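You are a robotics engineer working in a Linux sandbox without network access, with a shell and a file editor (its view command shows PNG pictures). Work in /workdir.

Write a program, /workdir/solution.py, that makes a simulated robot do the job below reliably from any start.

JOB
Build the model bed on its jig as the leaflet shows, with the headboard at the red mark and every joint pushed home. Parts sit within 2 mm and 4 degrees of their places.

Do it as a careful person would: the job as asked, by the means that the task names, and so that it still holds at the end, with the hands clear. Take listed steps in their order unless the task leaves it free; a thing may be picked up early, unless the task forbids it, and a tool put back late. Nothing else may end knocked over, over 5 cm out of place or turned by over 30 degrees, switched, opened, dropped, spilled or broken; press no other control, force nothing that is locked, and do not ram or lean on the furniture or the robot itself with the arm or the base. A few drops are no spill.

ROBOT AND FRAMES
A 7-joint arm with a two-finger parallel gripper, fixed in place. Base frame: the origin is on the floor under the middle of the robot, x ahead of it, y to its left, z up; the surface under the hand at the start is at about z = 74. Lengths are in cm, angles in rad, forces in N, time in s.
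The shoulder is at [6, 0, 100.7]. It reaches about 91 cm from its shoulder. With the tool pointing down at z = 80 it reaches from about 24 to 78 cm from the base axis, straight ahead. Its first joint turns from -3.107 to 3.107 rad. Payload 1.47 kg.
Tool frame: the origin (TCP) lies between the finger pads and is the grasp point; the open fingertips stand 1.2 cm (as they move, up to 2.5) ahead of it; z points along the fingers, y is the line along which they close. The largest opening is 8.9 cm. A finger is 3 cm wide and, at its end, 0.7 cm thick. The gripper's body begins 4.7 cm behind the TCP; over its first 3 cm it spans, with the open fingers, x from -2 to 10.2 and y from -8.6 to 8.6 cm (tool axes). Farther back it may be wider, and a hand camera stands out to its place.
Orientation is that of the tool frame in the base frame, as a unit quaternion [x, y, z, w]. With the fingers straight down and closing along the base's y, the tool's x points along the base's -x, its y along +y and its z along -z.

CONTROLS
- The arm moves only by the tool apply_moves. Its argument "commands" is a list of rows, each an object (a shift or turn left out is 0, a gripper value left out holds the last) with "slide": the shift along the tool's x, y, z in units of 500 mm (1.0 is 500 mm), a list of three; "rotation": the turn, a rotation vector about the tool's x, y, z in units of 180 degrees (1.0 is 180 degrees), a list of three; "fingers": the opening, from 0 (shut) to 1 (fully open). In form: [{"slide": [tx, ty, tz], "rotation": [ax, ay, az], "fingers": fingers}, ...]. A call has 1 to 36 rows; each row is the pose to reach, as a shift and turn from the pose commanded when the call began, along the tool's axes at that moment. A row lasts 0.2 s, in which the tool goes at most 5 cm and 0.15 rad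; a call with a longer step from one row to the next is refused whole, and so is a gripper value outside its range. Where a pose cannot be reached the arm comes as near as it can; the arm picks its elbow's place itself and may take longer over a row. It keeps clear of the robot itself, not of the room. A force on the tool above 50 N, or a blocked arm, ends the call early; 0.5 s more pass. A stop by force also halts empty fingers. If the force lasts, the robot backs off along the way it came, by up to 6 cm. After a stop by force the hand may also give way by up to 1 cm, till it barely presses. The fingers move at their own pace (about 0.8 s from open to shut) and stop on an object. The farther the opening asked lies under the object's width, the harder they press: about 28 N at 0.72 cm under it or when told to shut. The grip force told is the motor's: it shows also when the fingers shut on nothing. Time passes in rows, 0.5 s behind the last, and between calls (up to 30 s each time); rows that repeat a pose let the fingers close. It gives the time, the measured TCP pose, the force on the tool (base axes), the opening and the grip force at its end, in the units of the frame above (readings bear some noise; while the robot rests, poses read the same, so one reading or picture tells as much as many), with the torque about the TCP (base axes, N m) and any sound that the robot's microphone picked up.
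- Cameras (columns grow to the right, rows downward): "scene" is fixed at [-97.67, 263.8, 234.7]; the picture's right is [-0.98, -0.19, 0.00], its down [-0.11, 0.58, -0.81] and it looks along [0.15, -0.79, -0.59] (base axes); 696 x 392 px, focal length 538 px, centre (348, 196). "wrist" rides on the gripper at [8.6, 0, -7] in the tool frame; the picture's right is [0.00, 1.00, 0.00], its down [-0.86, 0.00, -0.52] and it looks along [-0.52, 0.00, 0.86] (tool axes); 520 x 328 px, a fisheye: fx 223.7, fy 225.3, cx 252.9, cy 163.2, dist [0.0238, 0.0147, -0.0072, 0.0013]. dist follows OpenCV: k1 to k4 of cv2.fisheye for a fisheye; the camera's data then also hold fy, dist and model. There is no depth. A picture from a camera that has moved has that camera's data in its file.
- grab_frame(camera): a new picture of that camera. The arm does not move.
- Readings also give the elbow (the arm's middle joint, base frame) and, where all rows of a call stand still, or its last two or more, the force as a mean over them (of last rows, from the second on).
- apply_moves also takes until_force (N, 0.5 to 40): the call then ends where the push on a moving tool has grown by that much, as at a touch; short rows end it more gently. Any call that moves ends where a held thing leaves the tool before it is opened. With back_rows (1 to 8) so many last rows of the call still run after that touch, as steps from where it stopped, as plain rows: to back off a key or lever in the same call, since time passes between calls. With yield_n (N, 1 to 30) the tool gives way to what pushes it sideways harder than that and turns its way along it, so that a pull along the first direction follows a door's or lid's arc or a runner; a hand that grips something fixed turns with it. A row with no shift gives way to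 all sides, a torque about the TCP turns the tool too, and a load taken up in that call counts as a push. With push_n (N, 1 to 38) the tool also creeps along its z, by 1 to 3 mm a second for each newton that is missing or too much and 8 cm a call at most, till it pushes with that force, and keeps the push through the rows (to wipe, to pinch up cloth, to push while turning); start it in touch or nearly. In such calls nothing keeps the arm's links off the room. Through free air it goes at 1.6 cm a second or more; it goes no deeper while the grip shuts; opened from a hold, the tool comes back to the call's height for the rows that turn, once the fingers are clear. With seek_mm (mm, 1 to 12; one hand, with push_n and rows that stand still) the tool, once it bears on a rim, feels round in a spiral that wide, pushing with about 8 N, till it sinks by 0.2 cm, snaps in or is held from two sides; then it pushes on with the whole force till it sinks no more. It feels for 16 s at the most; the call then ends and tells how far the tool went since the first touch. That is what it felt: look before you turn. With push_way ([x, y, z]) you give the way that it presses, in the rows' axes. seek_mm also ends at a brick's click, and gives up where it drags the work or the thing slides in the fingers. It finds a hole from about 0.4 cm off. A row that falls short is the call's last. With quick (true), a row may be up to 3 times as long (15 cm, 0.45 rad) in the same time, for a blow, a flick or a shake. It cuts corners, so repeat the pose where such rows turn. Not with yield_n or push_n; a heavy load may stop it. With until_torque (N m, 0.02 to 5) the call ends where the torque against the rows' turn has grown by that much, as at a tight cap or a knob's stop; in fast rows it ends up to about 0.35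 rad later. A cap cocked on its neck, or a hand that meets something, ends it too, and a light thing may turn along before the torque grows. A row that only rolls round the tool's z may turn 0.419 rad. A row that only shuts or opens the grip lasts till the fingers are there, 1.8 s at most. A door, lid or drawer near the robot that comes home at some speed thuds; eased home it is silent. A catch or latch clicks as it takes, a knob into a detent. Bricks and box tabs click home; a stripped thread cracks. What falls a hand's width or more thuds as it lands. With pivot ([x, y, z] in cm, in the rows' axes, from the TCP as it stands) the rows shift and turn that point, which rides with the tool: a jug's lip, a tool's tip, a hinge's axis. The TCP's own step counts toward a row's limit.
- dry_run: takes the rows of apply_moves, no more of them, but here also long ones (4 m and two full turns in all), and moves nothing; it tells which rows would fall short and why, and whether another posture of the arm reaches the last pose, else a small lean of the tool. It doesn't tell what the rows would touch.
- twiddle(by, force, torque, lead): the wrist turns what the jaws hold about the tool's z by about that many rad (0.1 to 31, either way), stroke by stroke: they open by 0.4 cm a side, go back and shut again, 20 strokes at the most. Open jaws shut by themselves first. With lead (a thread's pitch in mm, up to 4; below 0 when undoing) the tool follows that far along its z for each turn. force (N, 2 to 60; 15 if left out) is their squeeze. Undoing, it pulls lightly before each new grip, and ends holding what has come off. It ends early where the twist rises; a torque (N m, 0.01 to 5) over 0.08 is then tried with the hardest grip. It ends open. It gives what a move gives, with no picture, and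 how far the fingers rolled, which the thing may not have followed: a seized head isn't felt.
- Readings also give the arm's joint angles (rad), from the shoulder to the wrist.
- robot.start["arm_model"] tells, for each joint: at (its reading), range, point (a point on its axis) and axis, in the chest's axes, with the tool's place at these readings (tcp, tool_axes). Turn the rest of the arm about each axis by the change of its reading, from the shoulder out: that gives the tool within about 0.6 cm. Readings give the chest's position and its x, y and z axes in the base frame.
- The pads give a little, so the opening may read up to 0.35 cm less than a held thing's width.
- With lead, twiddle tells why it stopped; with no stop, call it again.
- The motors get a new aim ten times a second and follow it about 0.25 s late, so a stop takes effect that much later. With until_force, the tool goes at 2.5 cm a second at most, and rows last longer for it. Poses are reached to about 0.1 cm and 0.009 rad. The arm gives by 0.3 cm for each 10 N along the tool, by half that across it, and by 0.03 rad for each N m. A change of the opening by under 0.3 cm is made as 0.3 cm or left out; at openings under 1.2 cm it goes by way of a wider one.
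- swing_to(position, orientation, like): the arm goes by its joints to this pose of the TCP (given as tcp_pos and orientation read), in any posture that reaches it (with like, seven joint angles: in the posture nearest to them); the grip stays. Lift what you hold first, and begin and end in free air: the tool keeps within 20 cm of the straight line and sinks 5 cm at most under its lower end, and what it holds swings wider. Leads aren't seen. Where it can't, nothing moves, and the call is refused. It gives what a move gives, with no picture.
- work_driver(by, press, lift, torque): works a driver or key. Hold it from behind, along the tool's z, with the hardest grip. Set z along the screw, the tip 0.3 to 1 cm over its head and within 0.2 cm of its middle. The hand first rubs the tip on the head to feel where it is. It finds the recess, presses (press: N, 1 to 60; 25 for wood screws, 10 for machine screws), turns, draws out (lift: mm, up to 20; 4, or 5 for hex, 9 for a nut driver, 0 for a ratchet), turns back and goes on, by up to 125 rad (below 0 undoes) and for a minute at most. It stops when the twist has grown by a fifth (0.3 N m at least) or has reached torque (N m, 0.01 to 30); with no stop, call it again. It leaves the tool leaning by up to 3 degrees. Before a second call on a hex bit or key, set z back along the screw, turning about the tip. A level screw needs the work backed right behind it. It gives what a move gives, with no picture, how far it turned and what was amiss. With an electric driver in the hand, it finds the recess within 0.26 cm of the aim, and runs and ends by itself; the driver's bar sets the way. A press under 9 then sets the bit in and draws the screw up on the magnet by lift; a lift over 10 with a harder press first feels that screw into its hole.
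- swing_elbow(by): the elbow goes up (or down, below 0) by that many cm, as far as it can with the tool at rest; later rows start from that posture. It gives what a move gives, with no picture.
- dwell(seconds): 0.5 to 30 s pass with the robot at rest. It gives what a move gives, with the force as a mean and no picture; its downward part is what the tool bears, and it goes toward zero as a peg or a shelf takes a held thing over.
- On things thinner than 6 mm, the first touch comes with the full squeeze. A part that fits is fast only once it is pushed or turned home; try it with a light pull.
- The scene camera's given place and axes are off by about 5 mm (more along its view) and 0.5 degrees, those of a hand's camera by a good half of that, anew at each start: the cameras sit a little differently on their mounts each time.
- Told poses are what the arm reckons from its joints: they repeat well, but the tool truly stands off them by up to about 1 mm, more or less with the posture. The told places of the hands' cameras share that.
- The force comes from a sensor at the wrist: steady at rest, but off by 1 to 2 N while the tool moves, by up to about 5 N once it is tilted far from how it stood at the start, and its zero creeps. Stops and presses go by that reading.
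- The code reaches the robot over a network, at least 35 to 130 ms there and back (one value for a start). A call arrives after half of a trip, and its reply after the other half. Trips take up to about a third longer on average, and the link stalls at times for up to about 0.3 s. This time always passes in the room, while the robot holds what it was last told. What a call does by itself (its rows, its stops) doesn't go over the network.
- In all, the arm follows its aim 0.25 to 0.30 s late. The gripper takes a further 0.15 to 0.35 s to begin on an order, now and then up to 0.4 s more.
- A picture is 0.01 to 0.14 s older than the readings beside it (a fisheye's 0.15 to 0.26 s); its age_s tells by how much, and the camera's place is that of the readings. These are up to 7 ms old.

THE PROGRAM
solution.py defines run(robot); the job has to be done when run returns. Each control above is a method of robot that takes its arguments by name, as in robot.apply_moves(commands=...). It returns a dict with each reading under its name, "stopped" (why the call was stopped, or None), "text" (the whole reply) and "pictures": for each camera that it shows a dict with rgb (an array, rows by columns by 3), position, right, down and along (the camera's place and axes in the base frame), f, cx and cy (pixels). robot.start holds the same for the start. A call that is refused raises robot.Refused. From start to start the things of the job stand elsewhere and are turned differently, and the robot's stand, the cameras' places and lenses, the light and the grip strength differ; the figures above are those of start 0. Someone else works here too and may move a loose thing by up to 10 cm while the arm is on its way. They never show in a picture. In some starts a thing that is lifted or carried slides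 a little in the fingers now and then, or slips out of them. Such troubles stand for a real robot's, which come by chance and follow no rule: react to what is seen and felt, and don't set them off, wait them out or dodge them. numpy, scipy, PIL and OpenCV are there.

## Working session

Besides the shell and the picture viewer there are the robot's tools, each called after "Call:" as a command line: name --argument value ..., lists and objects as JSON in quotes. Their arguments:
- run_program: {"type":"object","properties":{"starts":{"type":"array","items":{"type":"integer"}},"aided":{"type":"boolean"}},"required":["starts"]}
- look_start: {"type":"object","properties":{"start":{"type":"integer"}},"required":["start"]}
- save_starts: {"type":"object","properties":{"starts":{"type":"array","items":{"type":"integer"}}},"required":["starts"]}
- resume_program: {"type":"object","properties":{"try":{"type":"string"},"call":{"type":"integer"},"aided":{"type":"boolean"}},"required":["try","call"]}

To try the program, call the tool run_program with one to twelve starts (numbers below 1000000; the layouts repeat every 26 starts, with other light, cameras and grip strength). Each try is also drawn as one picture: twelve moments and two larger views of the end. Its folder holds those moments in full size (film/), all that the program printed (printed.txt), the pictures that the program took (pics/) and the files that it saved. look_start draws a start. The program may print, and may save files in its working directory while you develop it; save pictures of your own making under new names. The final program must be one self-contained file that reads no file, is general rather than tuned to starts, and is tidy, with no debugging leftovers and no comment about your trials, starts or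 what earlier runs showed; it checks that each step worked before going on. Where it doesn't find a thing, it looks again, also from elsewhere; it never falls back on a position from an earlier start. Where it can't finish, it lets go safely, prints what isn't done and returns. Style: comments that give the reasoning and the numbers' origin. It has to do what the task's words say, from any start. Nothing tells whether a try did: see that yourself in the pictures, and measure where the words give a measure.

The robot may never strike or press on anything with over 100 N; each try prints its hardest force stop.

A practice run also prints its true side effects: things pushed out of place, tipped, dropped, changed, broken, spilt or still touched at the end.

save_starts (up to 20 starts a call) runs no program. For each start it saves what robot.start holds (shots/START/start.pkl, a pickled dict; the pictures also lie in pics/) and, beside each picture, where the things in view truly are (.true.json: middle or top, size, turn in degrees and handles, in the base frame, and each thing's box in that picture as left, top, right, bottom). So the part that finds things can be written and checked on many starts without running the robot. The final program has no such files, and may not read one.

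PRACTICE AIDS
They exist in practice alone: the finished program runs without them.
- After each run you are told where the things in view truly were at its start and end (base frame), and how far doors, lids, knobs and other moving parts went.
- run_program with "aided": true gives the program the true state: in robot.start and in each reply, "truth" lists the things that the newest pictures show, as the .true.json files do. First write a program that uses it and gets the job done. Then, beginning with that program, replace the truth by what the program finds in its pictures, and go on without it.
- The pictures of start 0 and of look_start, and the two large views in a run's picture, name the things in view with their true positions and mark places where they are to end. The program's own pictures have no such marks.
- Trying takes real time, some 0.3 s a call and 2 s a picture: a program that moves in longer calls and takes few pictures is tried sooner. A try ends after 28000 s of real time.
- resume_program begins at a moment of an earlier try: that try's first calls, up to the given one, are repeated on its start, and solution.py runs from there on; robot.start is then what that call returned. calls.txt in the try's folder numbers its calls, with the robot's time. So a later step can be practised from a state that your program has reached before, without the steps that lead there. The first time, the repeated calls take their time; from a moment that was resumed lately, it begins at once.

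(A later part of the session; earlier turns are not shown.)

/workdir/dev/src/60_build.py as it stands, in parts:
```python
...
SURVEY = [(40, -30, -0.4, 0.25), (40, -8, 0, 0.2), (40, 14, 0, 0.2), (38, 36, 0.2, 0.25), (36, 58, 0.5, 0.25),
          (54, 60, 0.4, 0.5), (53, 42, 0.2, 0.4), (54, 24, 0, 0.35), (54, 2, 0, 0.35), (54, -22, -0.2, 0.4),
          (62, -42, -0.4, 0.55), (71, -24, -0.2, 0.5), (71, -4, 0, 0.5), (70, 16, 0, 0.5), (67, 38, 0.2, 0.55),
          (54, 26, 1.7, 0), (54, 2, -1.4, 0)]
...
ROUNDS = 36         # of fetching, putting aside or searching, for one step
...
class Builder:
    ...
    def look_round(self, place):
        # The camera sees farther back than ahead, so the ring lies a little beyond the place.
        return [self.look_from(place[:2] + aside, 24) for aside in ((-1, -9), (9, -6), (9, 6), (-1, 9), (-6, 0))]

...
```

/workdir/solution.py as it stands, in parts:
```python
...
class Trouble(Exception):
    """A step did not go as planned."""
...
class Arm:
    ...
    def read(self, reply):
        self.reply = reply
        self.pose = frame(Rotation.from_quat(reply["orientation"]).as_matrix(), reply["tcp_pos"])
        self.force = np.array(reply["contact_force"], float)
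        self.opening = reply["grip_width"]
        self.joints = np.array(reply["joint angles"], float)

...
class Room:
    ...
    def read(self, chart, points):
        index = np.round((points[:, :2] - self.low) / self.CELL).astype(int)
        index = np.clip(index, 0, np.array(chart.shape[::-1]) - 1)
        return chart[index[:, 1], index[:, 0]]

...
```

```bash
cd /workdir; sed -n 1,300p dev/src/60_build.py
```

```text
# ----------------------------------------------------------------------------------------------
# Building
# ----------------------------------------------------------------------------------------------

# Camera places 28 cm over the bench, with the hand's yaw and lean: three overlapping rows over
# all that the arm can reach, then two views with the hand turned, which show up the mount's error.
SURVEY = [(40, -30, -0.4, 0.25), (40, -8, 0, 0.2), (40, 14, 0, 0.2), (38, 36, 0.2, 0.25), (36, 58, 0.5, 0.25),
          (54, 60, 0.4, 0.5), (53, 42, 0.2, 0.4), (54, 24, 0, 0.35), (54, 2, 0, 0.35), (54, -22, -0.2, 0.4),
          (62, -42, -0.4, 0.55), (71, -24, -0.2, 0.5), (71, -4, 0, 0.5), (70, 16, 0, 0.5), (67, 38, 0.2, 0.55),
          (54, 26, 1.7, 0), (54, 2, -1.4, 0)]
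BENCH_HEIGHT = 74.0
HOME = 0.14         # a seated part reads up to 0.07 cm high, one caught in a lead-in 0.17 cm and more
TOLERANCE = 0.2     # the job's 2 mm ...
MOST_TURN = 0.07    # ... and 4 degrees
ROUNDS = 36         # of fetching, putting aside or searching, for one step


def slid(change):
    """Whether a change of a part's pose in the fingers is more than a picture can be off."""
    return np.linalg.norm(change[:3]) > 0.3 or np.linalg.norm(change[3:]) > 0.035


class Builder:
    def __init__(self, robot):
        self.robot, self.arm = robot, Arm(robot)
        self.camera = Camera(robot.start["pictures"]["wrist"], self.arm.pose)
        self.jig = self.surveyed = self.room = self.planner = None
        self.loose, self.built = [], {}     # the parts on the bench, and those seated by step
        self.held = self.hold = None        # the part in the fingers, and the tool's pose in its frame
        self.width = 0                      # of the part between the fingers
        self.lost_at = None                 # a place where something is amiss and has to be looked into

    @property
    def assembly(self):
        return [self.jig, *self.built.values()]

    @property
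    def scene(self):
        return self.assembly + self.loose

    def others(self, thing):
        return [other for other in self.scene if other is not thing]

    def around(self, thing, reach=15):
        return [thing] + [other for other in self.others(thing) if other.distance(thing.centre) < reach]

    def missing(self):
        known = collections.Counter(thing.kind for thing in self.scene)
        return list((collections.Counter(step.kind for step in STEPS) - known).elements())

    # ---- Looking ----

    def look(self):
        # A picture is up to 0.26 s old; the rest at the end of each move covers that.
        picture = self.robot.grab_frame(camera="wrist")["pictures"]["wrist"]
        return View(self.camera, picture["rgb"], self.arm.pose, self.arm.opening)

    def camera_at(self, x, y, z, yaw, lean):
        tool = tool_pose((0, 0, 0), yaw, lean)
        return shift(*((x, y, z) - carry(tool, self.camera.mount[:3, 3]))) @ tool

    def survey(self):
        """Find the jig, the parts and whatever else is in the way. If something is missed, the
        round is made again from a few centimetres aside."""
        arm, views = self.arm, []
        arm.move(shift(z=max(0, BENCH_HEIGHT + 28 - arm.pose[2, 3])) @ arm.aim, opening=FULL_OPENING)
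        arm.swing(tool_pose((44, np.clip(arm.pose[1, 3], -15, 15), BENCH_HEIGHT + 30), 0, 0.2))
        for aside in (0, -7, 7):
            for x, y, yaw, lean in SURVEY:
                arm.move(self.camera_at(x - abs(aside) / 2, y + aside, BENCH_HEIGHT + 28, yaw, lean), step=4.8, rest=1)
                views.append(self.look())
            dump("survey", views)  #D
            self.jig = find_jig(views, BENCH_HEIGHT)
            if self.jig is None:
                continue
            fit(views, [Body([self.jig], (1, 1, 0.5, 0.001, 0.001, 0.1))], [self.jig],
                (12, 10, 8, 6, 5, 4, 3, 3, 2), calibrate=True)
            bench = self.jig.pose[2, 3]
            self.loose = search(views, Plan(views, *BENCH_AREA, bench + 0.9), bench,
                                [step.kind for step in STEPS], [self.jig])
            log("survey", len(self.loose))  #D
            if len(self.loose) == len(STEPS):
                break
        if self.jig is None or not self.loose or not borne_out(views, self.jig, self.scene):
            raise Trouble("the jig and the kit were not found")
        fit(views, [Body([thing], (1, 1, 0.5, 0.003, 0.003, 0.1)) for thing in self.scene], self.scene,
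            (6, 5, 4, 3, 3, 2, 2, 2, 2), calibrate=True)
        for thing in self.loose:
            self.tell_side(nearest_views(views, thing, 6), thing)
        self.surveyed = self.jig.pose
        self.room = Room(Plan(views, *BENCH_AREA, self.jig.pose[2, 3]), self.jig, self.loose)
        self.planner = Planner(arm, self.room, self.jig)
        log("survey", twist(self.jig.pose), self.camera.mount[:3, 3])  #D

    def tell_side(self, views, thing):
        """Turn a part over or end for end if its pockets show that way. Says whether it did."""
        rest = self.around(thing)[1:]
        before, gains = merit(views, thing, rest + [thing]), []
        for turned in flips(thing):
            # Turning over is the less likely, and a part on its end shows little: both take clear evidence.
            unlikely = turned.pose[2, 2] < thing.pose[2, 2] - 1 or abs(thing.lengthwise[2]) > 0.7
            gains.append((merit(views, turned, rest + [turned]) - before - (12 if unlikely else 1), turned.pose))
        gain, pose = max(gains, key=lambda option: option[0], default=(0, None))
        if gains and gain > -6: log(f"  side {thing.kind} {gain:.1f}")  #D
        if gain > 0:
            thing.pose = pose
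        return gain > 0

    def look_from(self, spot, height):
        """A view from so high over the spot, or from as near to that as the arm can go: it cannot
        fold up closer than 34 cm to its shoulder, and leans the hand out for far spots."""
        kinematics = self.arm.kinematics
        bearing, radius = kinematics.bearing(spot), max(34, np.linalg.norm(spot - kinematics.shoulder[:2]))
        x, y = kinematics.shoulder[:2] + radius * np.array([np.cos(bearing), np.sin(bearing)])
        tool = self.camera_at(x, y, self.room.bench + height, bearing / 2, 0.3 if radius < 56 else 0.5)
        self.travel(self.planner.vantage(tool, self.scene), FULL_OPENING)
        view = self.look()
        snap(view, self.scene)  #D
        return view

    def look_round(self, place):
        # The camera sees farther back than ahead, so the ring lies a little beyond the place.
        return [self.look_from(place[:2] + aside, 24) for aside in ((-1, -9), (9, -6), (9, 6), (-1, 9), (-6, 0))]

    def find_again(self):
        """Look round the place where a part went missing, then farther and farther from it,
        till all parts are accounted for."""
        place = self.lost_at
        views = self.look_round(place)
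        spots = sorted((np.array(spot[:2]) for spot in SURVEY), key=lambda spot: np.linalg.norm(spot - place[:2]))
        for more in ([], spots[:6], spots[6:]):
            views += [self.look_from(spot, 28) for spot in sorted(more, key=self.arm.kinematics.bearing)]
            self.take_stock(views)
            log(" find again", place, self.missing())  #D
            if not self.missing():
                break
        self.lost_at = None

    def take_stock(self, views):
        """Bring what is believed of all parts into line with the views."""
        self.find_work(views, self.jig.centre)
        moved = [thing for thing in self.loose if not self.still_there(views, thing)]
        self.loose = [thing for thing in self.loose if thing not in moved]
        self.find_missing(views)
        # A fallen part may hide others, so they get their verdict only now.
        for thing in moved:
            if (thing.kind in self.missing() and self.still_there(views, thing)
                    and not any(overlap(thing, other) for other in self.scene)):
                log("  KEPT", thing.kind)  #D
                self.loose.append(thing)
        for step in reversed(list(self.built)):
            if self.seems_disturbed(views, step):
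                self.inspect(step)

    def still_there(self, views, thing):
        """Whether a loose part lies about where it did, as far as the views can tell."""
        near, around, before = nearest_views(views, thing, 4), self.around(thing), thing.pose
        if evidence(near, thing, around)[1].sum() < 150 or borne_out(near, thing, around):
            return True
        refine(near, thing, around, LYING)
        if plain_to_see(near, thing, around):
            return True
        thing.pose = before
        log("  DOUBT", thing.kind, thing.centre, evs(near, thing, around), thing.distance(near[0].pose[:3, 3]))  #D
        return thing.distance(near[0].pose[:3, 3]) > 28 and not gone(near, thing, around)

    def find_missing(self, views):
        """First among the parts that lie flat, on the bench or the jig or in a pocket; then in space."""
        for floor in self.room.bench + np.array([0, SHAPES["jig"].size[2], POCKET_FLOOR]):
            if not self.missing():
                return
            plan = Plan(views, *BENCH_AREA, floor + 0.7, self.scene[1:])
            for flat in search(views, plan, floor, self.missing(), self.scene, any_way=True):
                # With one end on a neighbour, a part can still pass for flat.
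                near, rest, leaning = nearest_views(views, flat, 6), self.scene, Thing(flat.kind, flat.pose)
                refine(near, leaning, rest + [leaning], ANY_WAY)
                leans = merit(near, leaning, rest + [leaning]) > 1.15 * merit(near, flat, rest + [flat])
                thing = leaning if leans else flat
                log("  FOUND flat", thing.kind, f"{floor:.1f}", leans, thing.centre, thing.pose[2, :3], evs(near, thing, rest + [thing]), plain_to_see(near, thing, rest + [thing]))  #D
                if plain_to_see(near, thing, rest + [thing]):
                    self.loose.append(thing)
        if self.missing():
            count = len(self.loose)  #D
            self.loose += search_space(views, self.missing(), self.scene, self.room, plan.bare)
            for thing in self.loose[count:]: log("  FOUND in space", thing.kind, thing.centre, thing.pose[2, :3])  #D

    def seems_disturbed(self, views, step):
        """A part that has been built on is held in place; and from afar, 2 mm cannot be told."""
        thing = self.built[step]
        near = [view for view in nearest_views(views, thing, 5) if thing.distance(view.pose[:3, 3]) < 28]
        if self.built_on(step) or len(near) < 3 or evidence(near, thing, self.scene)[1].sum() < 100:
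            return False
        self.find_work(near, thing.centre)
        return not self.measure(near, thing)[1]

    def inspect(self, step):
        """Look at a seated part from all round. If it is not right, it counts as loose again."""
        thing = self.built[step]
        views = self.look_round(thing.centre)
        self.find_work(views, thing.centre)
        seen, right = self.measure(views, thing)
        if not right:
            log("  UNSEATED", step.name)  #D
            print(f"{step.name}: it does not sit right")
            del self.built[step]
            self.loose += [seen] * bool(seen)
            self.find_missing(views)

    def built_on(self, step):
        thing = self.built[step]
        later = [self.built[other] for other in STEPS[STEPS.index(step) + 1:] if other in self.built]
        return any(thing.distance(carry(other.pose, other.shape.points)).min() < 0.1 for other in later)

    def measure(self, views, thing):
        """A seated part as it is seen (None if it is not), and whether that is within the tolerance."""
        seen = Thing(thing.kind, thing.pose)
        scene = self.others(thing) + [seen]
        refine(views, seen, scene, (0.2, 0.2, 0.15, 0.02, 0.02, 0.02))
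        off, turned = seen.centre - thing.centre, np.linalg.norm(twist(inverse(thing.pose) @ seen.pose)[3:])
        log(f"  measure {thing.kind} {len(views)}", off, f"{turned:.3f}", evs(views, seen, scene))  #D
        if not borne_out(views, seen, scene):
            return None, False
        # It cannot be lower than its seat, and one end can be high without the middle showing it.
        # Once down in its joints, no part but a side rail has room to be off sideways.
        lift = (seen.corners() - thing.corners())[:, 2].max()
        aside = np.hypot(*off[:2]) if thing.kind == "side rail" else 0
        within = aside < TOLERANCE and lift < TOLERANCE and turned < MOST_TURN
        return seen, within or merit(views, seen, scene) < merit(views, thing, self.scene)

    def find_work(self, views, near):
        """The tool stands up to a millimetre off its reading, by an amount that depends on the
        posture; so the work is fitted afresh, as it appears from here."""
        self.jig.pose = self.surveyed
        for step, thing in self.built.items():
            thing.pose = self.surveyed @ step.seat
        body = Body(self.assembly, (0.15, 0.15, 0.1, 0.002, 0.002, 0.004), shift(*near))
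        fit(views, [body], self.scene + [self.held] * bool(self.held), (6, 4, 3, 2, 2, 2))
        self.work = body.moved  #D

    def sight(self, doubt=12):
        """Find the held part and the work in one picture. Says whether the part was made out.
        One picture tells the part's distance only to about 0.4 cm, and a wrong pose can gain up to
        10 edge points by chance; so the part is taken to have slid only if that gains over doubt."""
        view, held, tool = self.look(), self.held, self.arm.pose
        pads = tool @ shift(z=tip_reach(self.arm.opening) - 1)
        expected = held.pose = tool @ inverse(self.hold)
        fit([view], [Body([held], (0.06, 0.08, 0.03, 0.01, 0.005, 0.005), pads)], [held], (8, 6, 4, 3, 2, 2))
        steady, guesses = borne_out([view], held, [held]), []
        for tilt, sink in [(0, 0)] if steady else itertools.product(np.arange(-6, 7) * 0.12, (0, 0.6, 1.2)):
            guess = Thing(held.kind, shift(z=-sink) @ pads @ turn(y=tilt) @ inverse(pads) @ expected)
            refine([view], guess, [guess], (0.5, 0.08, 0.4, 0.01, 0.08, 0.005), pads)
            guesses.append((merit([view], guess, [guess]), guess.pose))
        score, pose = max(guesses, key=lambda guess: guess[0])
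        change = twist(inverse(pads) @ pose @ inverse(held.pose) @ pads)
        log("  free", change[[0, 2, 4]], f"gain {score - merit([view], held, [held]):.1f}", steady)  #D
        if not steady or (slid(change) and score > merit([view], held, [held]) + doubt):
            log("  SLID")  #D
            held.pose = pose
        self.find_work([view], held.centre)
        snap(view, self.assembly + [held])  #D
        log("  hand", twist(inverse(pads) @ held.pose @ inverse(expected) @ pads), "work", self.work[:3], evs([view], held, [held]))  #D
        if not borne_out([view], held, [held]):
            return False
        self.hold = inverse(held.pose) @ tool
        return True

    # ---- Moving ----

    def move(self, *goals, **options):
        """A move with a check that the part is still in the fingers; returns why it stopped."""
        why = self.arm.move(*goals, **options)
        if self.held and abs(self.arm.opening - self.width) > 0.4:
            log("  DROP", self.held.kind, why, self.arm.opening, self.arm.pose[:3, 3], self.arm.reply["clock"])  #D
            self.lost_at, self.held = carry(self.arm.pose @ inverse(self.hold), self.held.shape.centre), None
            # What fell may lie anywhere below, so the hand goes straight up before anything else.
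            self.arm.move(self.planner.within_reach(shift(z=LOOK_HEIGHT) @ self.arm.aim), step=2, opening=self.width + 0.7)
            raise Trouble("a part slipped out of the fingers")
        return why

    def route(self, goal, opening=None):
        body = hand_points(round(max(self.arm.opening, opening or 0), 1), 0)
        if self.held:
            shape = self.held.shape
            body = np.vstack([body, carry(inverse(self.hold), lattice(shape.low, shape.high, 1))])
        # Loose parts may have been moved, so the empty hand stays above the tallest of them throughout.
        least = max([self.room.bench] + [thing.corners()[:, 2].max() for thing in self.loose if not self.held])
        return self.planner.path(goal, self.scene, body, least)

    def travel(self, goal, opening=None):
        arm, way = self.arm, self.route(goal, opening)
        # A swing goes high, so with a part in the fingers it is made only if it has to be.
        if arm.twisting(way) > (2 if self.held else 0.9):
            self.swing_towards(goal)
            way = self.route(goal, opening)
        why = self.move(*way, step=4.8, rest=1, opening=opening)
        if why:
            log("  TRAVEL", why, arm.pose[:3, 3], arm.joints)  #D
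            self.move(self.planner.within_reach(shift(z=LOOK_HEIGHT) @ arm.aim), step=2)
            raise Trouble(f"stopped on the way: {why}")
        arm.settle()
```

```bash
cd /workdir; sed -n 301,600p dev/src/60_build.py; cat dev/src/70_run.py dev/dbg.py dev/x_stress.py dev/mk.sh; ls -la runs/024_start*
```

```text
    def swing_towards(self, goal):
        """Get into the plain posture by the joints, 50 cm from the shoulder and 32 cm over the
        bench: there a swing's 20 cm of leeway and 5 cm of sinking meet nothing."""
        arm, kinematics = self.arm, self.arm.kinematics

        def aloft(pose):
            bearing = kinematics.bearing(pose[:3, 3])
            spot = kinematics.shoulder[:2] + 50 * np.array([np.cos(bearing), np.sin(bearing)])
            return frame(pose[:3, :3], (*spot, self.room.bench + 32))

        log("  SWING", arm.pose[:3, 3], goal[:3, 3], arm.joints)  #D
        self.move(*self.route(aloft(arm.aim)), step=4.8)
        for pose in (goal, arm.aim):
            try:
                return arm.swing(aloft(pose))
            except Trouble as trouble:
                print(f"No swing: {trouble}")

    def align(self, pose):
        """Bring the held part to the pose. The arm lands within about half a millimetre of its
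        aim, which is all the play that the joints have, so it corrects by its readings."""
        arm, shape = self.arm, self.held.shape
        foot = corners(shape.low, shape.high)[::2]
        for _ in range(3):
            now = arm.pose @ inverse(self.hold)
            miss = np.abs(carry(inverse(pose) @ now, foot) - foot).max(0)
            if miss[:2].max() < 0.06 and miss[2] < 0.2:
                break
            self.move(pose @ inverse(now) @ arm.aim, step=1, rest=1)
        log("  align", _, twist(inverse(pose) @ arm.pose @ inverse(self.hold)))  #D

    def above(self, pose):
        """How far the held part is above the pose."""
        centre = self.held.shape.centre
        return carry(self.arm.pose @ inverse(self.hold), centre)[2] - carry(pose, centre)[2]

    def lower(self, pose, force):
        """Straight down till the part bears with the force; returns how far above the pose that is.
        At 1.25 cm a second the stop's lag adds about 4 N."""
        why = self.move(shift(z=-self.above(pose) - 1) @ self.arm.aim, step=0.25, rest=1, until_force=force)
        log("  lower", why and why[:18], twist(inverse(pose) @ self.arm.pose @ inverse(self.hold)), self.arm.force)  #D
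        return self.above(pose)

    # ---- Handling ----

    def look_closely(self, thing):
        """From just above a loose part: see that it and its neighbours lie as believed."""
        views, around = [self.look()], self.around(thing)
        for other in around:
            if other in self.loose and (other is thing or evidence(views, other, around)[1].sum() > 100):
                before = other.pose
                refine(views, other, around, (0.3, 0.3, 0.05, 0.004, 0.004, 0.03))
                if other is thing or not borne_out(views, other, around):  #D
                    log("  see", other.kind, other is thing, evs(views, other, around))  #D
                if not borne_out(views, other, around):
                    other.pose = before
                    # One picture may show a part badly; it stays an obstacle till more are taken.
                    if (other is thing and not thing.sure) or gone(views, other, around):
                        snap(views[0], around)  #D
                        other.sure, self.lost_at = True, other.centre
                        raise Trouble("a part is not where it was")
        snap(views[0], around)  #D
        if self.tell_side(views, thing):
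            raise Trouble("a part lies the other way round")

    def pick(self, thing, grip):
        arm, planned = self.arm, thing.pose
        way, over = way_out(thing, grip.part @ grip.hold)
        self.travel(shift(*(way * max(over, LOOK_HEIGHT))) @ grip.part @ grip.hold, grip.opening)
        self.look_closely(thing)
        part = thing.pose @ inverse(planned) @ grip.part
        tool = part @ grip.hold
        if not self.planner.clear(self.room.heights(self.others(thing)), tool, grip.opening, 0.05):
            raise Trouble("the fingers have no room")
        why = arm.move(shift(*(way * over)) @ tool, step=3) or arm.move(tool, step=0.4, rest=1, until_force=5)
        # Round a low part the fingertips go within 2 mm of the bench, and may just touch it.
        if why and way @ (arm.pose - tool)[:3, 3] < 0.3:
            why = arm.move(shift(*(way * 0.1)) @ arm.aim, rest=1)
            log("  touched")  #D
        if not why:
            arm.follow([arm.aim], opening=0)
        log(" pick", thing.kind, f"cost {grip.cost:.1f} tilt {np.arccos(-tool[2, 2].clip(-1, 1)):.2f} roll {tool[2, 1]:.2f} moved", twist(inverse(planned) @ thing.pose)[[0, 1, 5]], why and why[:60], "w", arm.opening, arm.reply["finger_force"], arm.pose[:3, 3] - tool[:3, 3])  #D
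        self.loose.remove(thing)
        self.held, self.hold, self.width = thing, inverse(part) @ arm.pose, grip.width
        thing.pose = part
        # Someone may have moved it even while the hand came down. But the hand's shadow can hide
        # it too; so if it has been found at the same place again, the right width is proof enough.
        if why or abs(arm.opening - grip.width) > 0.3 or not (self.sight() or thing.sure):
            thing.pose, thing.sure, self.lost_at = part, True, carry(part, thing.shape.centre)
            thing.failed_holds.append(grip.hold)
            self.loose.append(thing)
            self.let_go(grip.opening)
            raise Trouble("the grip missed")

    def let_go(self, opening):
        arm = self.arm
        way, over = way_out(Thing(self.held.kind, arm.pose @ inverse(self.hold)), arm.pose)
        self.held = None
        arm.follow([arm.aim], opening=opening)
        arm.move(self.planner.within_reach(shift(*(way * max(over, LOOK_HEIGHT))) @ arm.aim), step=2, rest=1)

    def drag(self, thing, tool, way):
        """Slide a part over the bench under a fingertip. Pressing 0.15 cm past the touch gives
        about 3 N, and the part lags some 0.3 cm behind the hand."""
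        arm = self.arm
        self.travel(self.planner.within_reach(shift(z=LOOK_HEIGHT) @ tool), 0)
        arm.move(shift(z=2) @ tool, shift(z=0.8) @ tool, step=2)
        touched = arm.move(shift(z=-0.7) @ tool, step=0.25, rest=1, until_force=4)
        log(" drag", thing.kind, way, touched and touched[:20], arm.pose[:3, 3] - tool[:3, 3])  #D
        if touched:
            pressed = shift(z=-0.15) @ arm.aim
            arm.move(pressed, rest=1)
            arm.move(shift(*(way + 0.3 * unit(way))) @ pressed, step=0.5, rest=1, until_force=15)
            thing.pose = shift(*(arm.pose - pressed)[:2, 3]) @ thing.pose
        self.lost_at = thing.centre
        arm.move(self.planner.within_reach(shift(z=LOOK_HEIGHT) @ arm.aim), step=2)
        self.find_again()

    def set_down(self, place):
        held, planned = self.held, self.hold
        self.travel(shift(z=2.5) @ place @ self.hold)
        if not self.sight():
            self.lost_at = place[:3, 3]
        elif slid(twist(inverse(planned) @ self.hold)):
            raise Trouble("the part has slid in the fingers")
        touched = self.move(shift(z=0.5) @ place @ self.hold, step=0.5, rest=1, until_force=6)
        if touched or abs(self.lower(place, 3)) > 0.5:
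            self.lost_at = place[:3, 3]
        held.pose, held.sure = place, True
        self.loose.append(held)
        self.let_go(self.width + 1)

    def put_aside(self):
        """Put the held part down on a free place: upright if the grip allows it, and with the
        fingers clear of the bench if it can be."""
        shape, heights, planner = self.held.shape, self.room.heights(self.scene), self.planner
        for gap, turns in itertools.product((0, 2), range(3)):
            places = [place @ symmetry for place in planner.lay_bys(shape, heights, turns)[:32]
                      for symmetry in shape.symmetries]
            for place in sorted(places, key=lambda place: np.round(planner.strain(place @ self.hold, 2))):
                tool = shift(z=gap) @ place @ self.hold
                if (planner.strain(tool, 2) < np.inf and planner.clear(heights, tool, self.width + 1)
                        and planner.reachable(heights, tool)):
                    return self.set_down(place)
        raise Trouble("there is no place to put the part down")

    def fetch(self, step):
        """Take a part for the step, in a grip that can seat it; by way of lay-bys if need be."""
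        for _ in range(6):
            things = [thing for thing in self.loose if thing.kind == step.kind]
            if not things:
                self.lost_at = self.jig.centre
                raise Trouble(f"no {step.kind} was found")
            # One that has fallen onto something is in the way, so it comes first.
            things = [thing for thing in things if thing.centre[2] - np.ptp(thing.corners()[:, 2]) / 2 > self.room.bench + 0.5
                      or np.abs(thing.pose[2, :3]).max() < 0.999] or things
            heights = {thing: self.room.heights(self.others(thing)) for thing in things}
            for most_stops in range(4):
                ways = [(self.planner.first_grip(thing, heights[thing], step, most_stops), thing) for thing in things]
                grip, thing = min(ways, key=lambda way: way[0].cost if way[0] else np.inf)
                if grip and grip.cost < STOP_COST * (most_stops + 1):
                    break
            if grip is None:
                drags = ((thing, self.planner.drag(thing, heights[thing])) for thing in things)
                thing, drag = next((option for option in drags if option[1]), (None, None))
                if drag is None:
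                    break
                self.drag(thing, *drag)
                continue
            self.pick(thing, grip)
            if grip.goal is None:
                return
            self.set_down(grip.goal)
            if self.lost_at is not None:
                self.find_again()
        self.lost_at = things[0].centre
        raise Trouble(f"the {step.kind} cannot be gripped")

    def seat(self, step):
        """Slide the held part into its joints and push it home. They have hardly any play, so a
        part that bears on a rim feels its way in; if that fails, it is lifted and sighted anew.
        Says whether the part was felt to stop at just the depth of its seat."""
        arm, held, gripped = self.arm, self.held, self.hold
        self.travel(shift(z=step.entry + 2) @ self.jig.pose @ step.seat @ self.hold)
        height = step.entry + 0.3
        for attempt in range(4):
            # Once the part has failed to go in, a slide is no longer unlikely.
            if not (self.sight(doubt=3) if attempt else self.sight()):
                held.failed_holds.append(self.hold)
                raise Trouble("the part in the fingers cannot be made out")
            seat = self.jig.pose @ step.seat
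            if not (self.planner.clear(self.room.heights(self.scene), shift(z=0.4) @ seat @ self.hold, arm.opening, 0)
                    and self.planner.strain(seat @ self.hold, height) < np.inf):
                held.failed_holds.append(self.hold)
                raise Trouble("the part has slid too far in the fingers")
            self.align(shift(z=height) @ seat)
            checkpoint(self, "hover")  #D
            left = self.lower(seat, 7)
            # Cross rails and posts meet two rims, one below the other.
            for _ in range(2):
                before = left
                for ease in (arm.wiggle, arm.feel_round):
                    if left > max(HOME, before - 0.3):
                        ease()
                        log("  EASE", ease.__name__, twist(inverse(seat) @ arm.pose @ inverse(self.hold)), arm.force, arm.reply["clock"], arm.reply["stopped"])  #D
                        left = self.lower(seat, 7)
                if left > before - 0.15:
                    break
            # A part may have slid a little unseen; so one that stops only that much short for the
            # second time is let go of, and the check decides.
            if left < (0.35 if attempt else HOME):
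                self.let_go(self.width + 0.7)
                held.pose = seat
                self.built[step] = held
                return abs(left) < HOME and not slid(twist(inverse(gripped) @ self.hold))
            height = min(left + 0.6, step.entry + 0.3)
            self.move(shift(z=height - self.above(seat) + 0.3) @ arm.aim, step=0.5, rest=1)
            arm.settle()
        self.lost_at = seat[:3, 3]
        raise Trouble("the part does not go in")

    def check(self, step, felt_home):
        """With the hand lifted, the part has to show where it belongs. In doubt, look from all round."""
        views, thing = [self.look()], self.built[step]
        self.find_work(views, thing.centre)
        snap(views[0], self.assembly)  #D
        if not (self.measure(views, thing)[1] and felt_home):
            self.inspect(step)
            if step not in self.built:
                self.lost_at = thing.centre
                raise Trouble("the part has to be put in again")

    def build(self):
        """Always the first step of the leaflet that is not done, till none is left and all looks right."""
        rounds = collections.Counter()
        while True:
            step = next((step for step in STEPS if step not in self.built), None)
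            name = step.name if step else "last look"
            rounds[name] += 1
            if rounds[name] > ROUNDS:
                raise Trouble(f"{name} was given up")
            log(name, self.arm.reply["clock"]); checkpoint(self, "step")  #D
            try:
                if self.held:
                    self.put_aside()
                elif self.lost_at is not None:
                    self.find_again()
                elif step:
                    self.fetch(step)
                    self.check(step, self.seat(step))
                else:
                    self.take_stock(self.look_round(self.jig.centre))
                    if len(self.built) == len(STEPS):
                        return
            except Trouble as trouble:
                log(" TROUBLE", trouble)  #D
                print(f"{name}: {trouble}")

    def withdraw(self):
        """Leave nothing in the fingers, and the hand high above the bench."""
        arm = self.arm
        if self.held:
            try:
                self.put_aside()
            except Trouble:
                arm.move(shift(z=self.room.bench - arm.aim[2, 3]) @ arm.aim, step=0.4, until_force=3)
                self.let_go(self.width + 1)
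        if self.planner:
            arm.move(self.planner.within_reach(shift(z=max(0, self.room.bench + 28 - arm.aim[2, 3])) @ arm.aim))


def run(robot):
    robot = Counted(robot)  #D
    builder = Builder(robot)
    for stage in ((builder.survey, builder.build), (builder.withdraw,)):
        try:
            for action in stage:
                action()
        except Trouble as trouble:
            print(f"Stopped: {trouble}")
    undone = [step.name for step in STEPS if step not in builder.built]
    print("Not done: " + ", ".join(undone) if undone else "The bed is built.")
import pickle
np.set_printoptions(precision=3,suppress=True,linewidth=200)
LOG=open('log.txt','w'); NS=[0]; NC=[0]
import builtins
def log(*a): builtins.print(*a,file=LOG,flush=True)
def dump(name,views): pickle.dump([(v.image.astype(np.uint8),v.tool) for v in views],open(name+'.pkl','wb'))
def snap(v,things):
    NS[0]+=1
    pickle.dump((v.image.astype(np.uint8),v.tool,v.camera.mount,v.opening,[(t.kind,t.pose) for t in things]),open(f'v{NS[0]:03d}.pkl','wb'))
    log(f'   [v{NS[0]} call {NC[0]}]')
def checkpoint(b,tag):
    T=lambda t:None if t is None else (t.kind,t.pose)
    pickle.dump(dict(jig=T(b.jig),loose=[T(t) for t in b.loose],built={k.name:T(t) for k,t in b.built.items()},held=T(b.held),hold=b.hold,width=b.width,lost_at=b.lost_at,aim=b.arm.aim,reply={k:v for k,v in b.arm.reply.items() if k not in('pictures','truth')},
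      cam=b.camera.__dict__,surveyed=b.surveyed,kin=b.arm.kinematics.__dict__),open(f'c{NC[0]:04d}.pkl','wb'))
    if not hasattr(b,'roomsaved'):
        b.roomsaved=1; np.savez_compressed('room.npz',**b.room.__dict__)
    log(f'   <checkpoint {tag} call {NC[0]}>')
class Counted:
    def __init__(s,r): s.r=r; s.start=r.start; s.Refused=r.Refused
    def __getattr__(s,n):
        def f(**k):
            NC[0]+=1
            return getattr(s.r,n)(**k)
        return f
def evs(views,t,scene):
    f,e=evidence(views,t,scene); return f'ev {f[0]:.0f}/{e[0]:.0f} {f[1]:.0f}/{e[1]:.0f}'
#!/bin/bash
cd /workdir; cat dev/src/*.py "$@" > solution.py; python3 -m py_compile solution.py; rm -rf __pycache__
runs/024_start0:
total 8
drwxr-xr-x  2 agent agent 4096 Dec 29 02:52 .
drwxr-xr-x 74 agent agent 4096 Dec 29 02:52 ..

runs/024_start10:
total 16
drwxr-xr-x  2 agent agent 12288 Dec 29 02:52 .
drwxr-xr-x 74 agent agent  4096 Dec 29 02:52 ..

runs/024_start2:
total 24
drwxr-xr-x  2 agent agent 20480 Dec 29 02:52 .
drwxr-xr-x 74 agent agent  4096 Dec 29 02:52 ..

runs/024_start4:
total 16
drwxr-xr-x  2 agent agent 12288 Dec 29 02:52 .
drwxr-xr-x 74 agent agent  4096 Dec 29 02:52 ..

runs/024_start6:
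total 24
drwxr-xr-x  2 agent agent 20480 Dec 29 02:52 .
drwxr-xr-x 74 agent agent  4096 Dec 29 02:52 ..

runs/024_start8:
total 36
drwxr-xr-x  2 agent agent 32768 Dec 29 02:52 .
drwxr-xr-x 74 agent agent  4096 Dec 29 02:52 ..cat: dev/x_stress.py: No such file or directory
```

```bash
cd /workdir; diff -r dev/src dev/src_023 && echo same; cat dev/src/*.py dev/dbg.py > /tmp/a.py; diff /tmp/a.py solution.py; ls -la dev | head -80; ls -la runs/023_start0 | head; du -sh runs; df -h /workdir /tmp
```

```text
Only in dev/src: 10_geom.py
Only in dev/src: 20_parts.py
Only in dev/src: 30_vision.py
Only in dev/src: 35_find.py
Only in dev/src: 37_space.py
Only in dev/src: 40_arm.py
Only in dev/src: 45_room.py
Only in dev/src: 50_plan.py
Only in dev/src: 60_build.py
Only in dev/src: 70_run.py
1924a1925,1952
> 
> # dev only: lets go of the part early in some carries, to exercise the recovery
> import zlib
> _travel=Builder.travel; FORCED=collections.Counter(); PLAN={}
> def travel(s,goal,opening=None):
>     if 'rng' not in PLAN: PLAN['rng']=np.random.default_rng(SEED+zlib.crc32(s.robot.start['pictures']['wrist']['rgb'].tobytes()))
>     rng=PLAN['rng']; n=len(s.built)
>     if s.held and n>=FIRST and FORCED[n]<1 and rng.random()<CHANCE.get(s.held.kind,CHANCE[None]):
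>         FORCED[n]+=1; PLAN['drop']=(int(rng.integers(2,8)),(s.width+1.5)/FULL_OPENING)
>     _travel(s,goal,opening)
> Builder.travel=travel
> def _getattr(s,n):
>     def f(**k):
>         NC[0]+=1
>         if n=='apply_moves' and 'drop' in PLAN:
>             row,w=PLAN.pop('drop'); rows=[dict(r) for r in k['commands'][:row+3]]; rows+=rows[-1:]*(row+3-len(rows))
>             rows=[dict(r,fingers=w) if i>=row else r for i,r in enumerate(rows)]
>             r=s.r.apply_moves(commands=rows); r['stopped']='forced drop'; return r
>         r=getattr(s.r,n)(**k)
>         if n=='grab_frame' and r.get('truth'): pickle.dump(r['truth'],open(f't{NS[0]+1:03d}.pkl','wb'))
>         return r
>     return f
> Counted.__getattr__=_getattr
> import builtins
> def print(*a):
>     log('PRINT',*a)
>     if str(a[0]).startswith(('Stopped','Not done','The bed')): builtins.print(*a)
> SEED=0; FIRST=0; CHANCE={None:0.3,'leg':0.4,'slat':0.25}
total 3372
drwxr-xr-x 7 agent agent    4096 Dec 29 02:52 .
drwxr-xr-x 7 agent agent    4096 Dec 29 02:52 ..
-rw-r--r-- 1 agent agent  126242 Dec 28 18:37 a.png
-rw-r--r-- 1 agent agent 2084654 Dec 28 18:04 b.png
-rw-r--r-- 1 agent agent    1658 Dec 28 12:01 cam.py
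-rw-r--r-- 1 agent agent    1719 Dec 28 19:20 ck.py
-rw-r--r-- 1 agent agent    2296 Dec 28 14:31 common.py
-rw-r--r-- 1 agent agent    1427 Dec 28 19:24 dbg.py
-rw-r--r-- 1 agent agent  439136 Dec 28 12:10 dims.pkl
-rw-r--r-- 1 agent agent    4614 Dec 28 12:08 dims.py
-rw-r--r-- 1 agent agent    4348 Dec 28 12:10 fit0.py
-rw-r--r-- 1 agent agent    3647 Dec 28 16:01 found0.pkl
-rw-r--r-- 1 agent agent    3647 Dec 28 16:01 found1.pkl
-rw-r--r-- 1 agent agent    3647 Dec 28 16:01 found2.pkl
-rw-r--r-- 1 agent agent    3647 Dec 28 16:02 found3.pkl
-rw-r--r-- 1 agent agent    3647 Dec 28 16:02 found4.pkl
-rw-r--r-- 1 agent agent    3647 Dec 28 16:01 found5.pkl
-rw-r--r-- 1 agent agent    3660 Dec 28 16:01 found6.pkl
-rw-r--r-- 1 agent agent    3647 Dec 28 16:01 found7.pkl
-rw-r--r-- 1 agent agent    3647 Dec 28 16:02 found8.pkl
-rw-r--r-- 1 agent agent    3647 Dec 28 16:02 found9.pkl
-rw-r--r-- 1 agent agent    1183 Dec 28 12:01 kin.py
-rw-r--r-- 1 agent agent  174468 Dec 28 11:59 lay.png
-rw-r--r-- 1 agent agent    1578 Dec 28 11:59 layouts.py
-rw-r--r-- 1 agent agent    1518 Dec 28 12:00 lib0.py
-rwxr-xr-x 1 agent agent     116 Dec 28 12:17 mk.sh
-rw-r--r-- 1 agent agent    1249 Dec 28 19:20 mkres.py
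-rw-r--r-- 1 agent agent    1448 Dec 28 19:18 o1.txt
-rw-r--r-- 1 agent agent    1086 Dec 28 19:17 o2.txt
-rw-r--r-- 1 agent agent     543 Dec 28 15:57 post.py
-rw-r--r-- 1 agent agent   24041 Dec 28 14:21 room0.npz
-rw-r--r-- 1 agent agent   24035 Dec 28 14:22 room1.npz
-rw-r--r-- 1 agent agent   19233 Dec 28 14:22 room2.npz
-rw-r--r-- 1 agent agent   23427 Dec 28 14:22 room3.npz
-rw-r--r-- 1 agent agent   28576 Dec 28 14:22 room4.npz
-rw-r--r-- 1 agent agent   17540 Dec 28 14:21 room5.npz
-rw-r--r-- 1 agent agent   24076 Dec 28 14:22 room6.npz
-rw-r--r-- 1 agent agent   25401 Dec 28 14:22 room7.npz
-rw-r--r-- 1 agent agent   18832 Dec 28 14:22 room8.npz
-rw-r--r-- 1 agent agent   22337 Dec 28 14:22 room9.npz
-rw-r--r-- 1 agent agent     666 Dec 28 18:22 sn.py
-rw-r--r-- 1 agent agent   89726 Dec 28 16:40 sol_020.py
drwxr-xr-x 2 agent agent    4096 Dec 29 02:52 src
drwxr-xr-x 2 agent agent    4096 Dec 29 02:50 src_012
drwxr-xr-x 2 agent agent    4096 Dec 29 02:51 src_021
drwxr-xr-x 2 agent agent    4096 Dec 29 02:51 src_022
drwxr-xr-x 2 agent agent    4096 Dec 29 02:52 src_023
-rw-r--r-- 1 agent agent   32318 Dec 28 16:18 state.py
-rw-r--r-- 1 agent agent    1192 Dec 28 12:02 sv.py
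-rw-r--r-- 1 agent agent     216 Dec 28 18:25 t.py
-rw-r--r-- 1 agent agent     896 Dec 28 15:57 t.tmp.py
-rw-r--r-- 1 agent agent     668 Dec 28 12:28 t2.py
-rw-r--r-- 1 agent agent     440 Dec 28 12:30 t3.py
-rw-r--r-- 1 agent agent    1697 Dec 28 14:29 t4.py
-rw-r--r-- 1 agent agent     472 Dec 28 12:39 t5.py
-rw-r--r-- 1 agent agent     474 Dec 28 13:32 t6.py
-rw-r--r-- 1 agent agent     391 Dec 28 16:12 t_em.py
-rw-r--r-- 1 agent agent    1555 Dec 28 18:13 t_fa.py
-rw-r--r-- 1 agent agent     587 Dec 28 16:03 t_j6.py
-rw-r--r-- 1 agent agent    1200 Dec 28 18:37 t_lay.py
-rw-r--r-- 1 agent agent    1052 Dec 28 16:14 t_meas.py
-rw-r--r-- 1 agent agent    1768 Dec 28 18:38 t_near.py
-rw-r--r-- 1 agent agent    2700 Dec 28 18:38 t_rec.py
-rw-r--r-- 1 agent agent    1932 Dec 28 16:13 t_res.py
-rw-r--r-- 1 agent agent    1756 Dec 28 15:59 t_see.py
-rw-r--r-- 1 agent agent    1929 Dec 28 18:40 t_sim.py
-rw-r--r-- 1 agent agent    1020 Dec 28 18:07 t_sp.py
-rw-r--r-- 1 agent agent     946 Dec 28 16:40 t_sv.py
-rw-r--r-- 1 agent agent    1530 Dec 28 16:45 t_sv2.py
-rw-r--r-- 1 agent agent     493 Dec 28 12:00 vw.py
-rw-r--r-- 1 agent agent    1503 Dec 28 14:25 x_drag.py
-rw-r--r-- 1 agent agent    1324 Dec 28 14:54 x_feel.py
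-rw-r--r-- 1 agent agent     619 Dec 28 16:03 x_j.py
-rw-r--r-- 1 agent agent     122 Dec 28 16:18 x_r.py
-rw-r--r-- 1 agent agent     302 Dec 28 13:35 x_run.py
-rw-r--r-- 1 agent agent     920 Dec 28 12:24 x_survey.py
-rw-r--r-- 1 agent agent     543 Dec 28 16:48 zoom.py
total 8
drwxr-xr-x  2 agent agent 4096 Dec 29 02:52 .
drwxr-xr-x 74 agent agent 4096 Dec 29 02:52 ..
2.4G	runs
Filesystem      Size  Used Avail Use% Mounted on
/dev/vda        252G  3.8G   78G   5% /
/dev/vda        252G  3.8G   78G   5% /
```

```bash
cd /workdir; cat dev/src/*.py dev/dbg.py > /tmp/a.py; n=$(wc -l < /tmp/a.py); tail -n +$((n+1)) solution.py > dev/x_stress.py; cp dev/src/*.py dev/src_023/
python3 - <<'E'
import re
p='dev/src/60_build.py'; s=open(p).read()
s=s.replace('''ROUNDS = 36         # of fetching, putting aside or searching, for one step
''','''ROUNDS = 36         # of fetching, putting aside or searching, for one step
SEARCHES = 2        # of the whole bench, before a part counts as lost
''')
s=s.replace('''has to be looked into
''','''has to be looked into
        self.searches = 0                   # how often the part needed next has been sought in vain
''')
s=s.replace('''        place = self.lost_at
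        views = self.look_round(place)
        spots = sorted((np.array(spot[:2]) for spot in SURVEY), key=lambda spot: np.linalg.norm(spot - place[:2]))
''','''        place = self.lost_at
        views = self.look_round(place)
        aside = 6 * np.array([-1, (-1) ** self.searches]) * (self.searches > 0)     # from elsewhere each time
        spots = sorted((spot[:2] + aside for spot in SURVEY), key=lambda spot: np.linalg.norm(spot - place[:2]))
''')
s=s.replace('''                self.lost_at = self.jig.centre
                raise Trouble(f"no {step.kind} was found")
''','''                self.lost_at, self.searches = self.jig.centre, self.searches + 1
                raise Trouble(f"no {step.kind} was found")
            self.searches = 0
''')
s=s.replace('''            if rounds[name] > ROUNDS:''','''            if rounds[name] > ROUNDS or self.searches > SEARCHES:''')
open(p,'w').write(s)
E
cat dev/ck.py dev/sn.py dev/t_rec.py dev/t_near.py dev/common.py dev/t_lay.py; dev/mk.sh dev/dbg.py dev/x_stress.py; sync
```

```text
exec(open('/workdir/dev/common.py').read())
class FakeArm(Arm):
    def __init__(s,c):
        s.kinematics=Kinematics.__new__(Kinematics); s.kinematics.__dict__.update(c['kin']); s.read(c['reply']); s.aim=c['aim']
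def load_ck(run,n):
    d=glob.glob('/workdir/runs/'+run)[0]
    c=pickle.load(open(f'{d}/c{n:04d}.pkl','rb'))
    b=Builder.__new__(Builder); T=lambda t:None if t is None else Thing(*t)
    b.jig=T(c['jig']); b.loose=[T(t) for t in c['loose']]; b.built={STEPS[i]:T(t) for i,t in enumerate(c['built'].values())} if any(',' in k for k in c['built']) else {next(q for q in STEPS if q.name==k):T(t) for k,t in c['built'].items()}; b.held=T(c['held']); b.hold=c['hold']
    b.width=c.get('width'); b.lost_at=c.get('lost_at')
    b.arm=FakeArm(c); b.camera=Camera.__new__(Camera); b.camera.__dict__.update(c['cam']); b.surveyed=c['surveyed']
    b.room=Room.__new__(Room); b.room.__dict__.update(dict(np.load(d+'/room.npz'))); b.planner=Planner(b.arm,b.room,b.jig)
    return b
def changes(run,lim=0.5):
    d=glob.glob('/workdir/runs/'+run)[0]; prev=None
    for f in sorted(glob.glob(d+'/c0*.pkl')):
        c=pickle.load(open(f,'rb')); L=[Thing(*t) for t in c['loose']]
        if prev is not None:
            for t in L:
                same=[p for p in prev if p.kind==t.kind]
                if not same: print(f[-8:],'new',t.kind,t.centre); continue
                p=min(same,key=lambda p:np.linalg.norm(p.centre-t.centre))
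                if np.linalg.norm(p.centre-t.centre)>lim:
                    gone=[q.centre for q in same if min(np.linalg.norm(q.centre-u.centre) for u in L if u.kind==t.kind)>lim]
                    print(f[-8:],t.kind,gone,'->',t.centre,twist(t.pose)[3:])
        prev=L
exec(open('/workdir/dev/common.py').read())
def load_snap(d,n):
    im,tool,mount,op,T=pickle.load(open(f'{d}/v{n:03d}.pkl','rb'))
    c=pickle.load(open(sorted(glob.glob(d+'/c0*.pkl'))[0],'rb'))
    cam=Camera.__new__(Camera); cam.__dict__.update(c['cam']); cam.mount=mount
    return View(cam,im,tool,op),[Thing(*t) for t in T]
if __name__=='__main__':
    d=sorted(glob.glob('/workdir/runs/'+sys.argv[1]+'*'))[0]; I=[]
    sc=float(os.environ.get('SC',1.5))
    for n in sys.argv[2:]:
        v,T=load_snap(d,abs(int(n))); im=draw(v,T if int(n)>0 else [],sc=sc); cv2.putText(im,n,(5,25),0,.8,(0,255,255),2); I.append(im)
    sheet(I,min(len(I),int(1600/520/sc)))
# plan the recovery of parts lying any way at a recorded stage: t_rec.py run [random count]
exec(open('/workdir/dev/ck.py').read())
def chain(b,t,step):
    out=[]
    for _ in range(5):
        H=b.room.heights(b.others(t))
        for ms in range(4):
            g=b.planner.first_grip(t,H,step,ms)
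            if g and g.cost<STOP_COST*(ms+1): break
        if g is None:
            d=b.planner.drag(t,H)
            if d is None: return out+['NONE']
            out.append(f'drag {np.linalg.norm(d[1]):.0f} x{abs(unit(d[1])@t.lengthwise):.1f} lean {np.arccos(-d[0][2,2]):.1f}'); t.pose=shift(*d[1])@t.pose; continue
        end=(b.jig.pose@step.seat if g.goal is None else g.goal)
        tl=lambda p:np.arccos(-p[2,2].clip(-1,1))
        off=(g.hold@shift(z=1.5))[t.shape.size.argmax(),3]-t.shape.centre[t.shape.size.argmax()]
        out.append(f'{tl(g.part@g.hold):.2f}>{tl(end@g.hold):.2f}@{off:.0f}')
        if g.goal is None: return out
        t.pose=g.goal
    return out+['LOOP']
if __name__=='__main__':
  if len(sys.argv)==1:
    for run,n,i in(('021_start18',138,5),('021_start17',None,8),('021_start15',364,17)):
        N=[int(f[-8:-4]) for f in sorted(glob.glob(f'/workdir/runs/{run}/c0*.pkl'))]
        for k in ([k for k in N if k>=n][:1] if n else [k for k in N if k>175][:2]) if run!='021_start15' else [348]:
            b=load_ck(run,k); step=STEPS[i]; t=[t for t in b.loose if t.kind==step.kind]
            if t: t0=time.time(); c=t[0].centre; print(run,k,c,chain(b,t[0],step),f'{time.time()-t0:.0f}s',flush=True)
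  else:
    rng=np.random.default_rng(int(sys.argv[2])); runs=sorted(glob.glob('/workdir/runs/02[01]_*'))
    for it in range(int(sys.argv[1])):
        d=runs[rng.integers(len(runs))]; C=sorted(glob.glob(d+'/c0*.pkl')); b=load_ck(os.path.basename(d),int(C[rng.integers(len(C))][-8:-4]))
        step=next((s for s in STEPS if s not in b.built),None)
        if step is None or b.held: continue
        c=[t for t in b.loose if t.kind==step.kind]
        if not c: continue
        t=c[0]; p0=t.centre; R=rests(t.kind,True); H=b.room.heights(b.others(t))
        for _ in range(200):
            att=R[rng.integers(len(R))]; xy=p0[:2]+rng.random()*.6*(b.jig.centre[:2]-p0[:2])+rng.normal(0,2.5,2)
            yaw=np.arctan2(*t.lengthwise[1::-1])+rng.normal(0,.3) if t.kind!='leg' else rng.random()*7
            pose=shift(*xy,b.room.bench+t.shape.extent(att)[2]/2)@turn(z=yaw)@att
            if b.room.headroom(H,carry(pose,lattice(t.shape.low,t.shape.high,.4)))>-.05: break
        t.pose=pose; t0=time.time(); c=t.centre
        print(os.path.basename(d),step.name,c[:2].round(0),pose[2,:3].round(0),chain(b,t,step),f'{time.time()-t0:.0f}s',flush=True)
# upright parts put next to the assembly / other things at their step
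exec(open('/workdir/dev/t_rec.py').read().split("if __name__")[0])
if __name__=='__main__':
  if len(sys.argv)==1:
    for k in (330,348):
      k=[n for n in (int(f[-8:-4]) for f in sorted(glob.glob('/workdir/runs/021_start15/c0*.pkl'))) if n>=k][0]
      b=load_ck('021_start15',k); t=[t for t in b.loose if t.kind=='dark plank'][0]; t0=time.time()
      print(k,len(b.built),t.centre,t.pose[2,:3],chain(b,t,STEPS[17]),t.centre,f'{time.time()-t0:.0f}s',flush=True)
  else:
    rng=np.random.default_rng(int(sys.argv[2])); runs=sorted(glob.glob('/workdir/runs/02[01]_*')); it=0
    while it<int(sys.argv[1]):
        d=runs[rng.integers(len(runs))]; C=sorted(glob.glob(d+'/c0*.pkl')); b=load_ck(os.path.basename(d),int(C[rng.integers(len(C))][-8:-4]))
        step=next((s for s in STEPS if s not in b.built),None)
        if step is None or b.held or STEPS.index(step)<int(sys.argv[3]): continue
        c=[t for t in b.loose if t.kind==step.kind]
        if not c: continue
        t=min(c,key=lambda t:b.jig.distance(t.centre)); H=b.room.heights(b.others(t)); H2=cv2.dilate(H,np.ones((9,9)))
        for _ in range(300):
            a=rng.random()*7; v=(4+6*rng.random())*np.array([np.cos(a),np.sin(a),0])
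            pose=shift(*(t.centre+v))@turn(z=rng.normal(0,.2))@shift(*-t.centre)@t.pose; P=carry(pose,lattice(t.shape.low,t.shape.high,.4))
            if b.room.headroom(H2,P)>-.05 and min(b.jig.distance(P))<float(sys.argv[4]): break
        else: continue
        it+=1; t.pose=pose; t0=time.time(); c=t.centre
        print(os.path.basename(d),step.name,carry(inverse(b.jig.pose),c)[:2].round(0),f'gap {min(b.jig.distance(P)):.1f}',chain(b,t,step),f'{time.time()-t0:.0f}s',flush=True)
import glob,pickle,json,time,sys,os
for f in sorted(glob.glob('/workdir/dev/src/*.py')): exec(compile(open(f).read(),f,'exec'))
log=print; snap=checkpoint=dump=lambda *a:None
def evs(views,t,scene):
    f,e=evidence(views,t,scene); return f'ev {f[0]:.0f}/{e[0]:.0f} {f[1]:.0f}/{e[1]:.0f}'
np.set_printoptions(precision=3,suppress=True,linewidth=170)
def toolof(r): return frame(Rotation.from_quat(r['orientation']).as_matrix(),r['tcp_pos'])
def load_survey(s,run='*'):
    D=pickle.load(open(sorted(glob.glob(f'/workdir/runs/{run}_start{s}/survey.pkl'))[-1],'rb'))
    if isinstance(D[0][0],dict):
        cam=Camera(D[0][0],toolof(D[0][1]))
        return cam,[View(cam,p['rgb'],toolof(r),r['grip_width']) for p,r in D]
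    d=sorted(glob.glob(f'/workdir/runs/{run}_start{s}/survey.pkl'))[-1][:-11]
    c=pickle.load(open(sorted(glob.glob(d+'/c0*.pkl'))[0],'rb'))
    cam=Camera.__new__(Camera); cam.__dict__.update(c['cam'])
    return cam,[View(cam,im,tool,8.88) for im,tool in D]
def draw(v,things,scene=None,sc=2,mask=False,col=(255,0,0)):
    im=v.image[...,::-1].clip(0,255).astype(np.uint8).copy()
    if mask: im[~v.free]=im[~v.free]//2+np.array([0,90,0],np.uint8)
    im=cv2.resize(im,None,fx=sc,fy=sc,interpolation=cv2.INTER_CUBIC)
    for t in things:
        P,_=sightings(v,t,scene or things)
        for u in (v.pixels(P)+.5)*sc-.5: cv2.circle(im,tuple(np.round(u*16).astype(int)),10,col,-1,cv2.LINE_AA,4)
    return im
def sheet(T,n,f='/workdir/dev/a.png'):
    T=list(T)
    while len(T)%n: T.append(T[0]*0)
    cv2.imwrite(f,np.vstack([np.hstack(T[i:i+n]) for i in range(0,len(T),n)]))
NM={'model leg':'leg','long side rail':'side rail','foot rail':'foot rail','notched head rail':'head rail','centre beam':'beam','model slat':'slat','forked post':'post','cherry plank':'cherry plank','dark plank':'dark plank'}
def truth(s):
    T={}
    for c in ('scene','wrist'):
        for q in json.load(open(f'/workdir/shots/{s}/pics/000_{c}.true.json'))['things']: T[tuple(q['centre'])]=q
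    return list(T.values())
def errs(s,F):
    E=[]
    for q in truth(s):
        c=[f for f in F if f.kind==NM.get(q['name'])]
        if not c: continue
        f=min(c,key=lambda f:np.linalg.norm(f.centre-q['centre']))
        E.append(f.centre-q['centre'])
    return np.mean(E,0),np.std(E,0)
exec(open('/workdir/dev/ck.py').read())
def top(b,title='',sc=5):
    im=np.full((int(130*sc),int(76*sc),3),200,np.uint8)
    P=lambda p:np.int32(np.c_[(p[:,0]-20)*sc,(75-p[:,1])*sc])
    cl=(b.room.clutter>b.room.bench+.1)
    ys,xs=np.nonzero(cl[::2,::2]); pts=P(np.c_[xs*.2+20,ys*.2-60]); pts=pts[(pts[:,1]>=0)&(pts[:,1]<im.shape[0])&(pts[:,0]<im.shape[1])]; im[pts[:,1],pts[:,0]]=150
    for t in sorted(b.scene,key=lambda t:t.corners()[:,2].max()):
        col={'pale':(170,230,250),'cherry':(60,110,200),'dark':(30,40,70)}[t.shape.wood]
        if t.kind=='jig': col=(220,240,240)
        h=cv2.convexHull(P(t.corners())); cv2.fillConvexPoly(im,h,col); cv2.polylines(im,[h],True,(0,0,0))
    m=carry(b.jig.pose,[(13.7,-5,0),(13.7,5,0)]); cv2.polylines(im,[P(m)],False,(0,0,255),3)
    for t in b.loose: cv2.putText(im,''.join(w[0] for w in t.kind.split())+(t.kind[1] if ' ' not in t.kind else ''),tuple(P(t.centre[None])[0].tolist()),0,.4,(255,0,0),1)
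    cv2.putText(im,title,(5,20),0,.6,(0,0,0),2)
    return im
if __name__=='__main__':
    I=[]
    for r in sys.argv[1:]:
        n=int(sorted(glob.glob(f'/workdir/runs/{r}/c0*.pkl'))[0][-8:-4]); I.append(top(load_ck(r,n),r))
    sheet(I,4)
```

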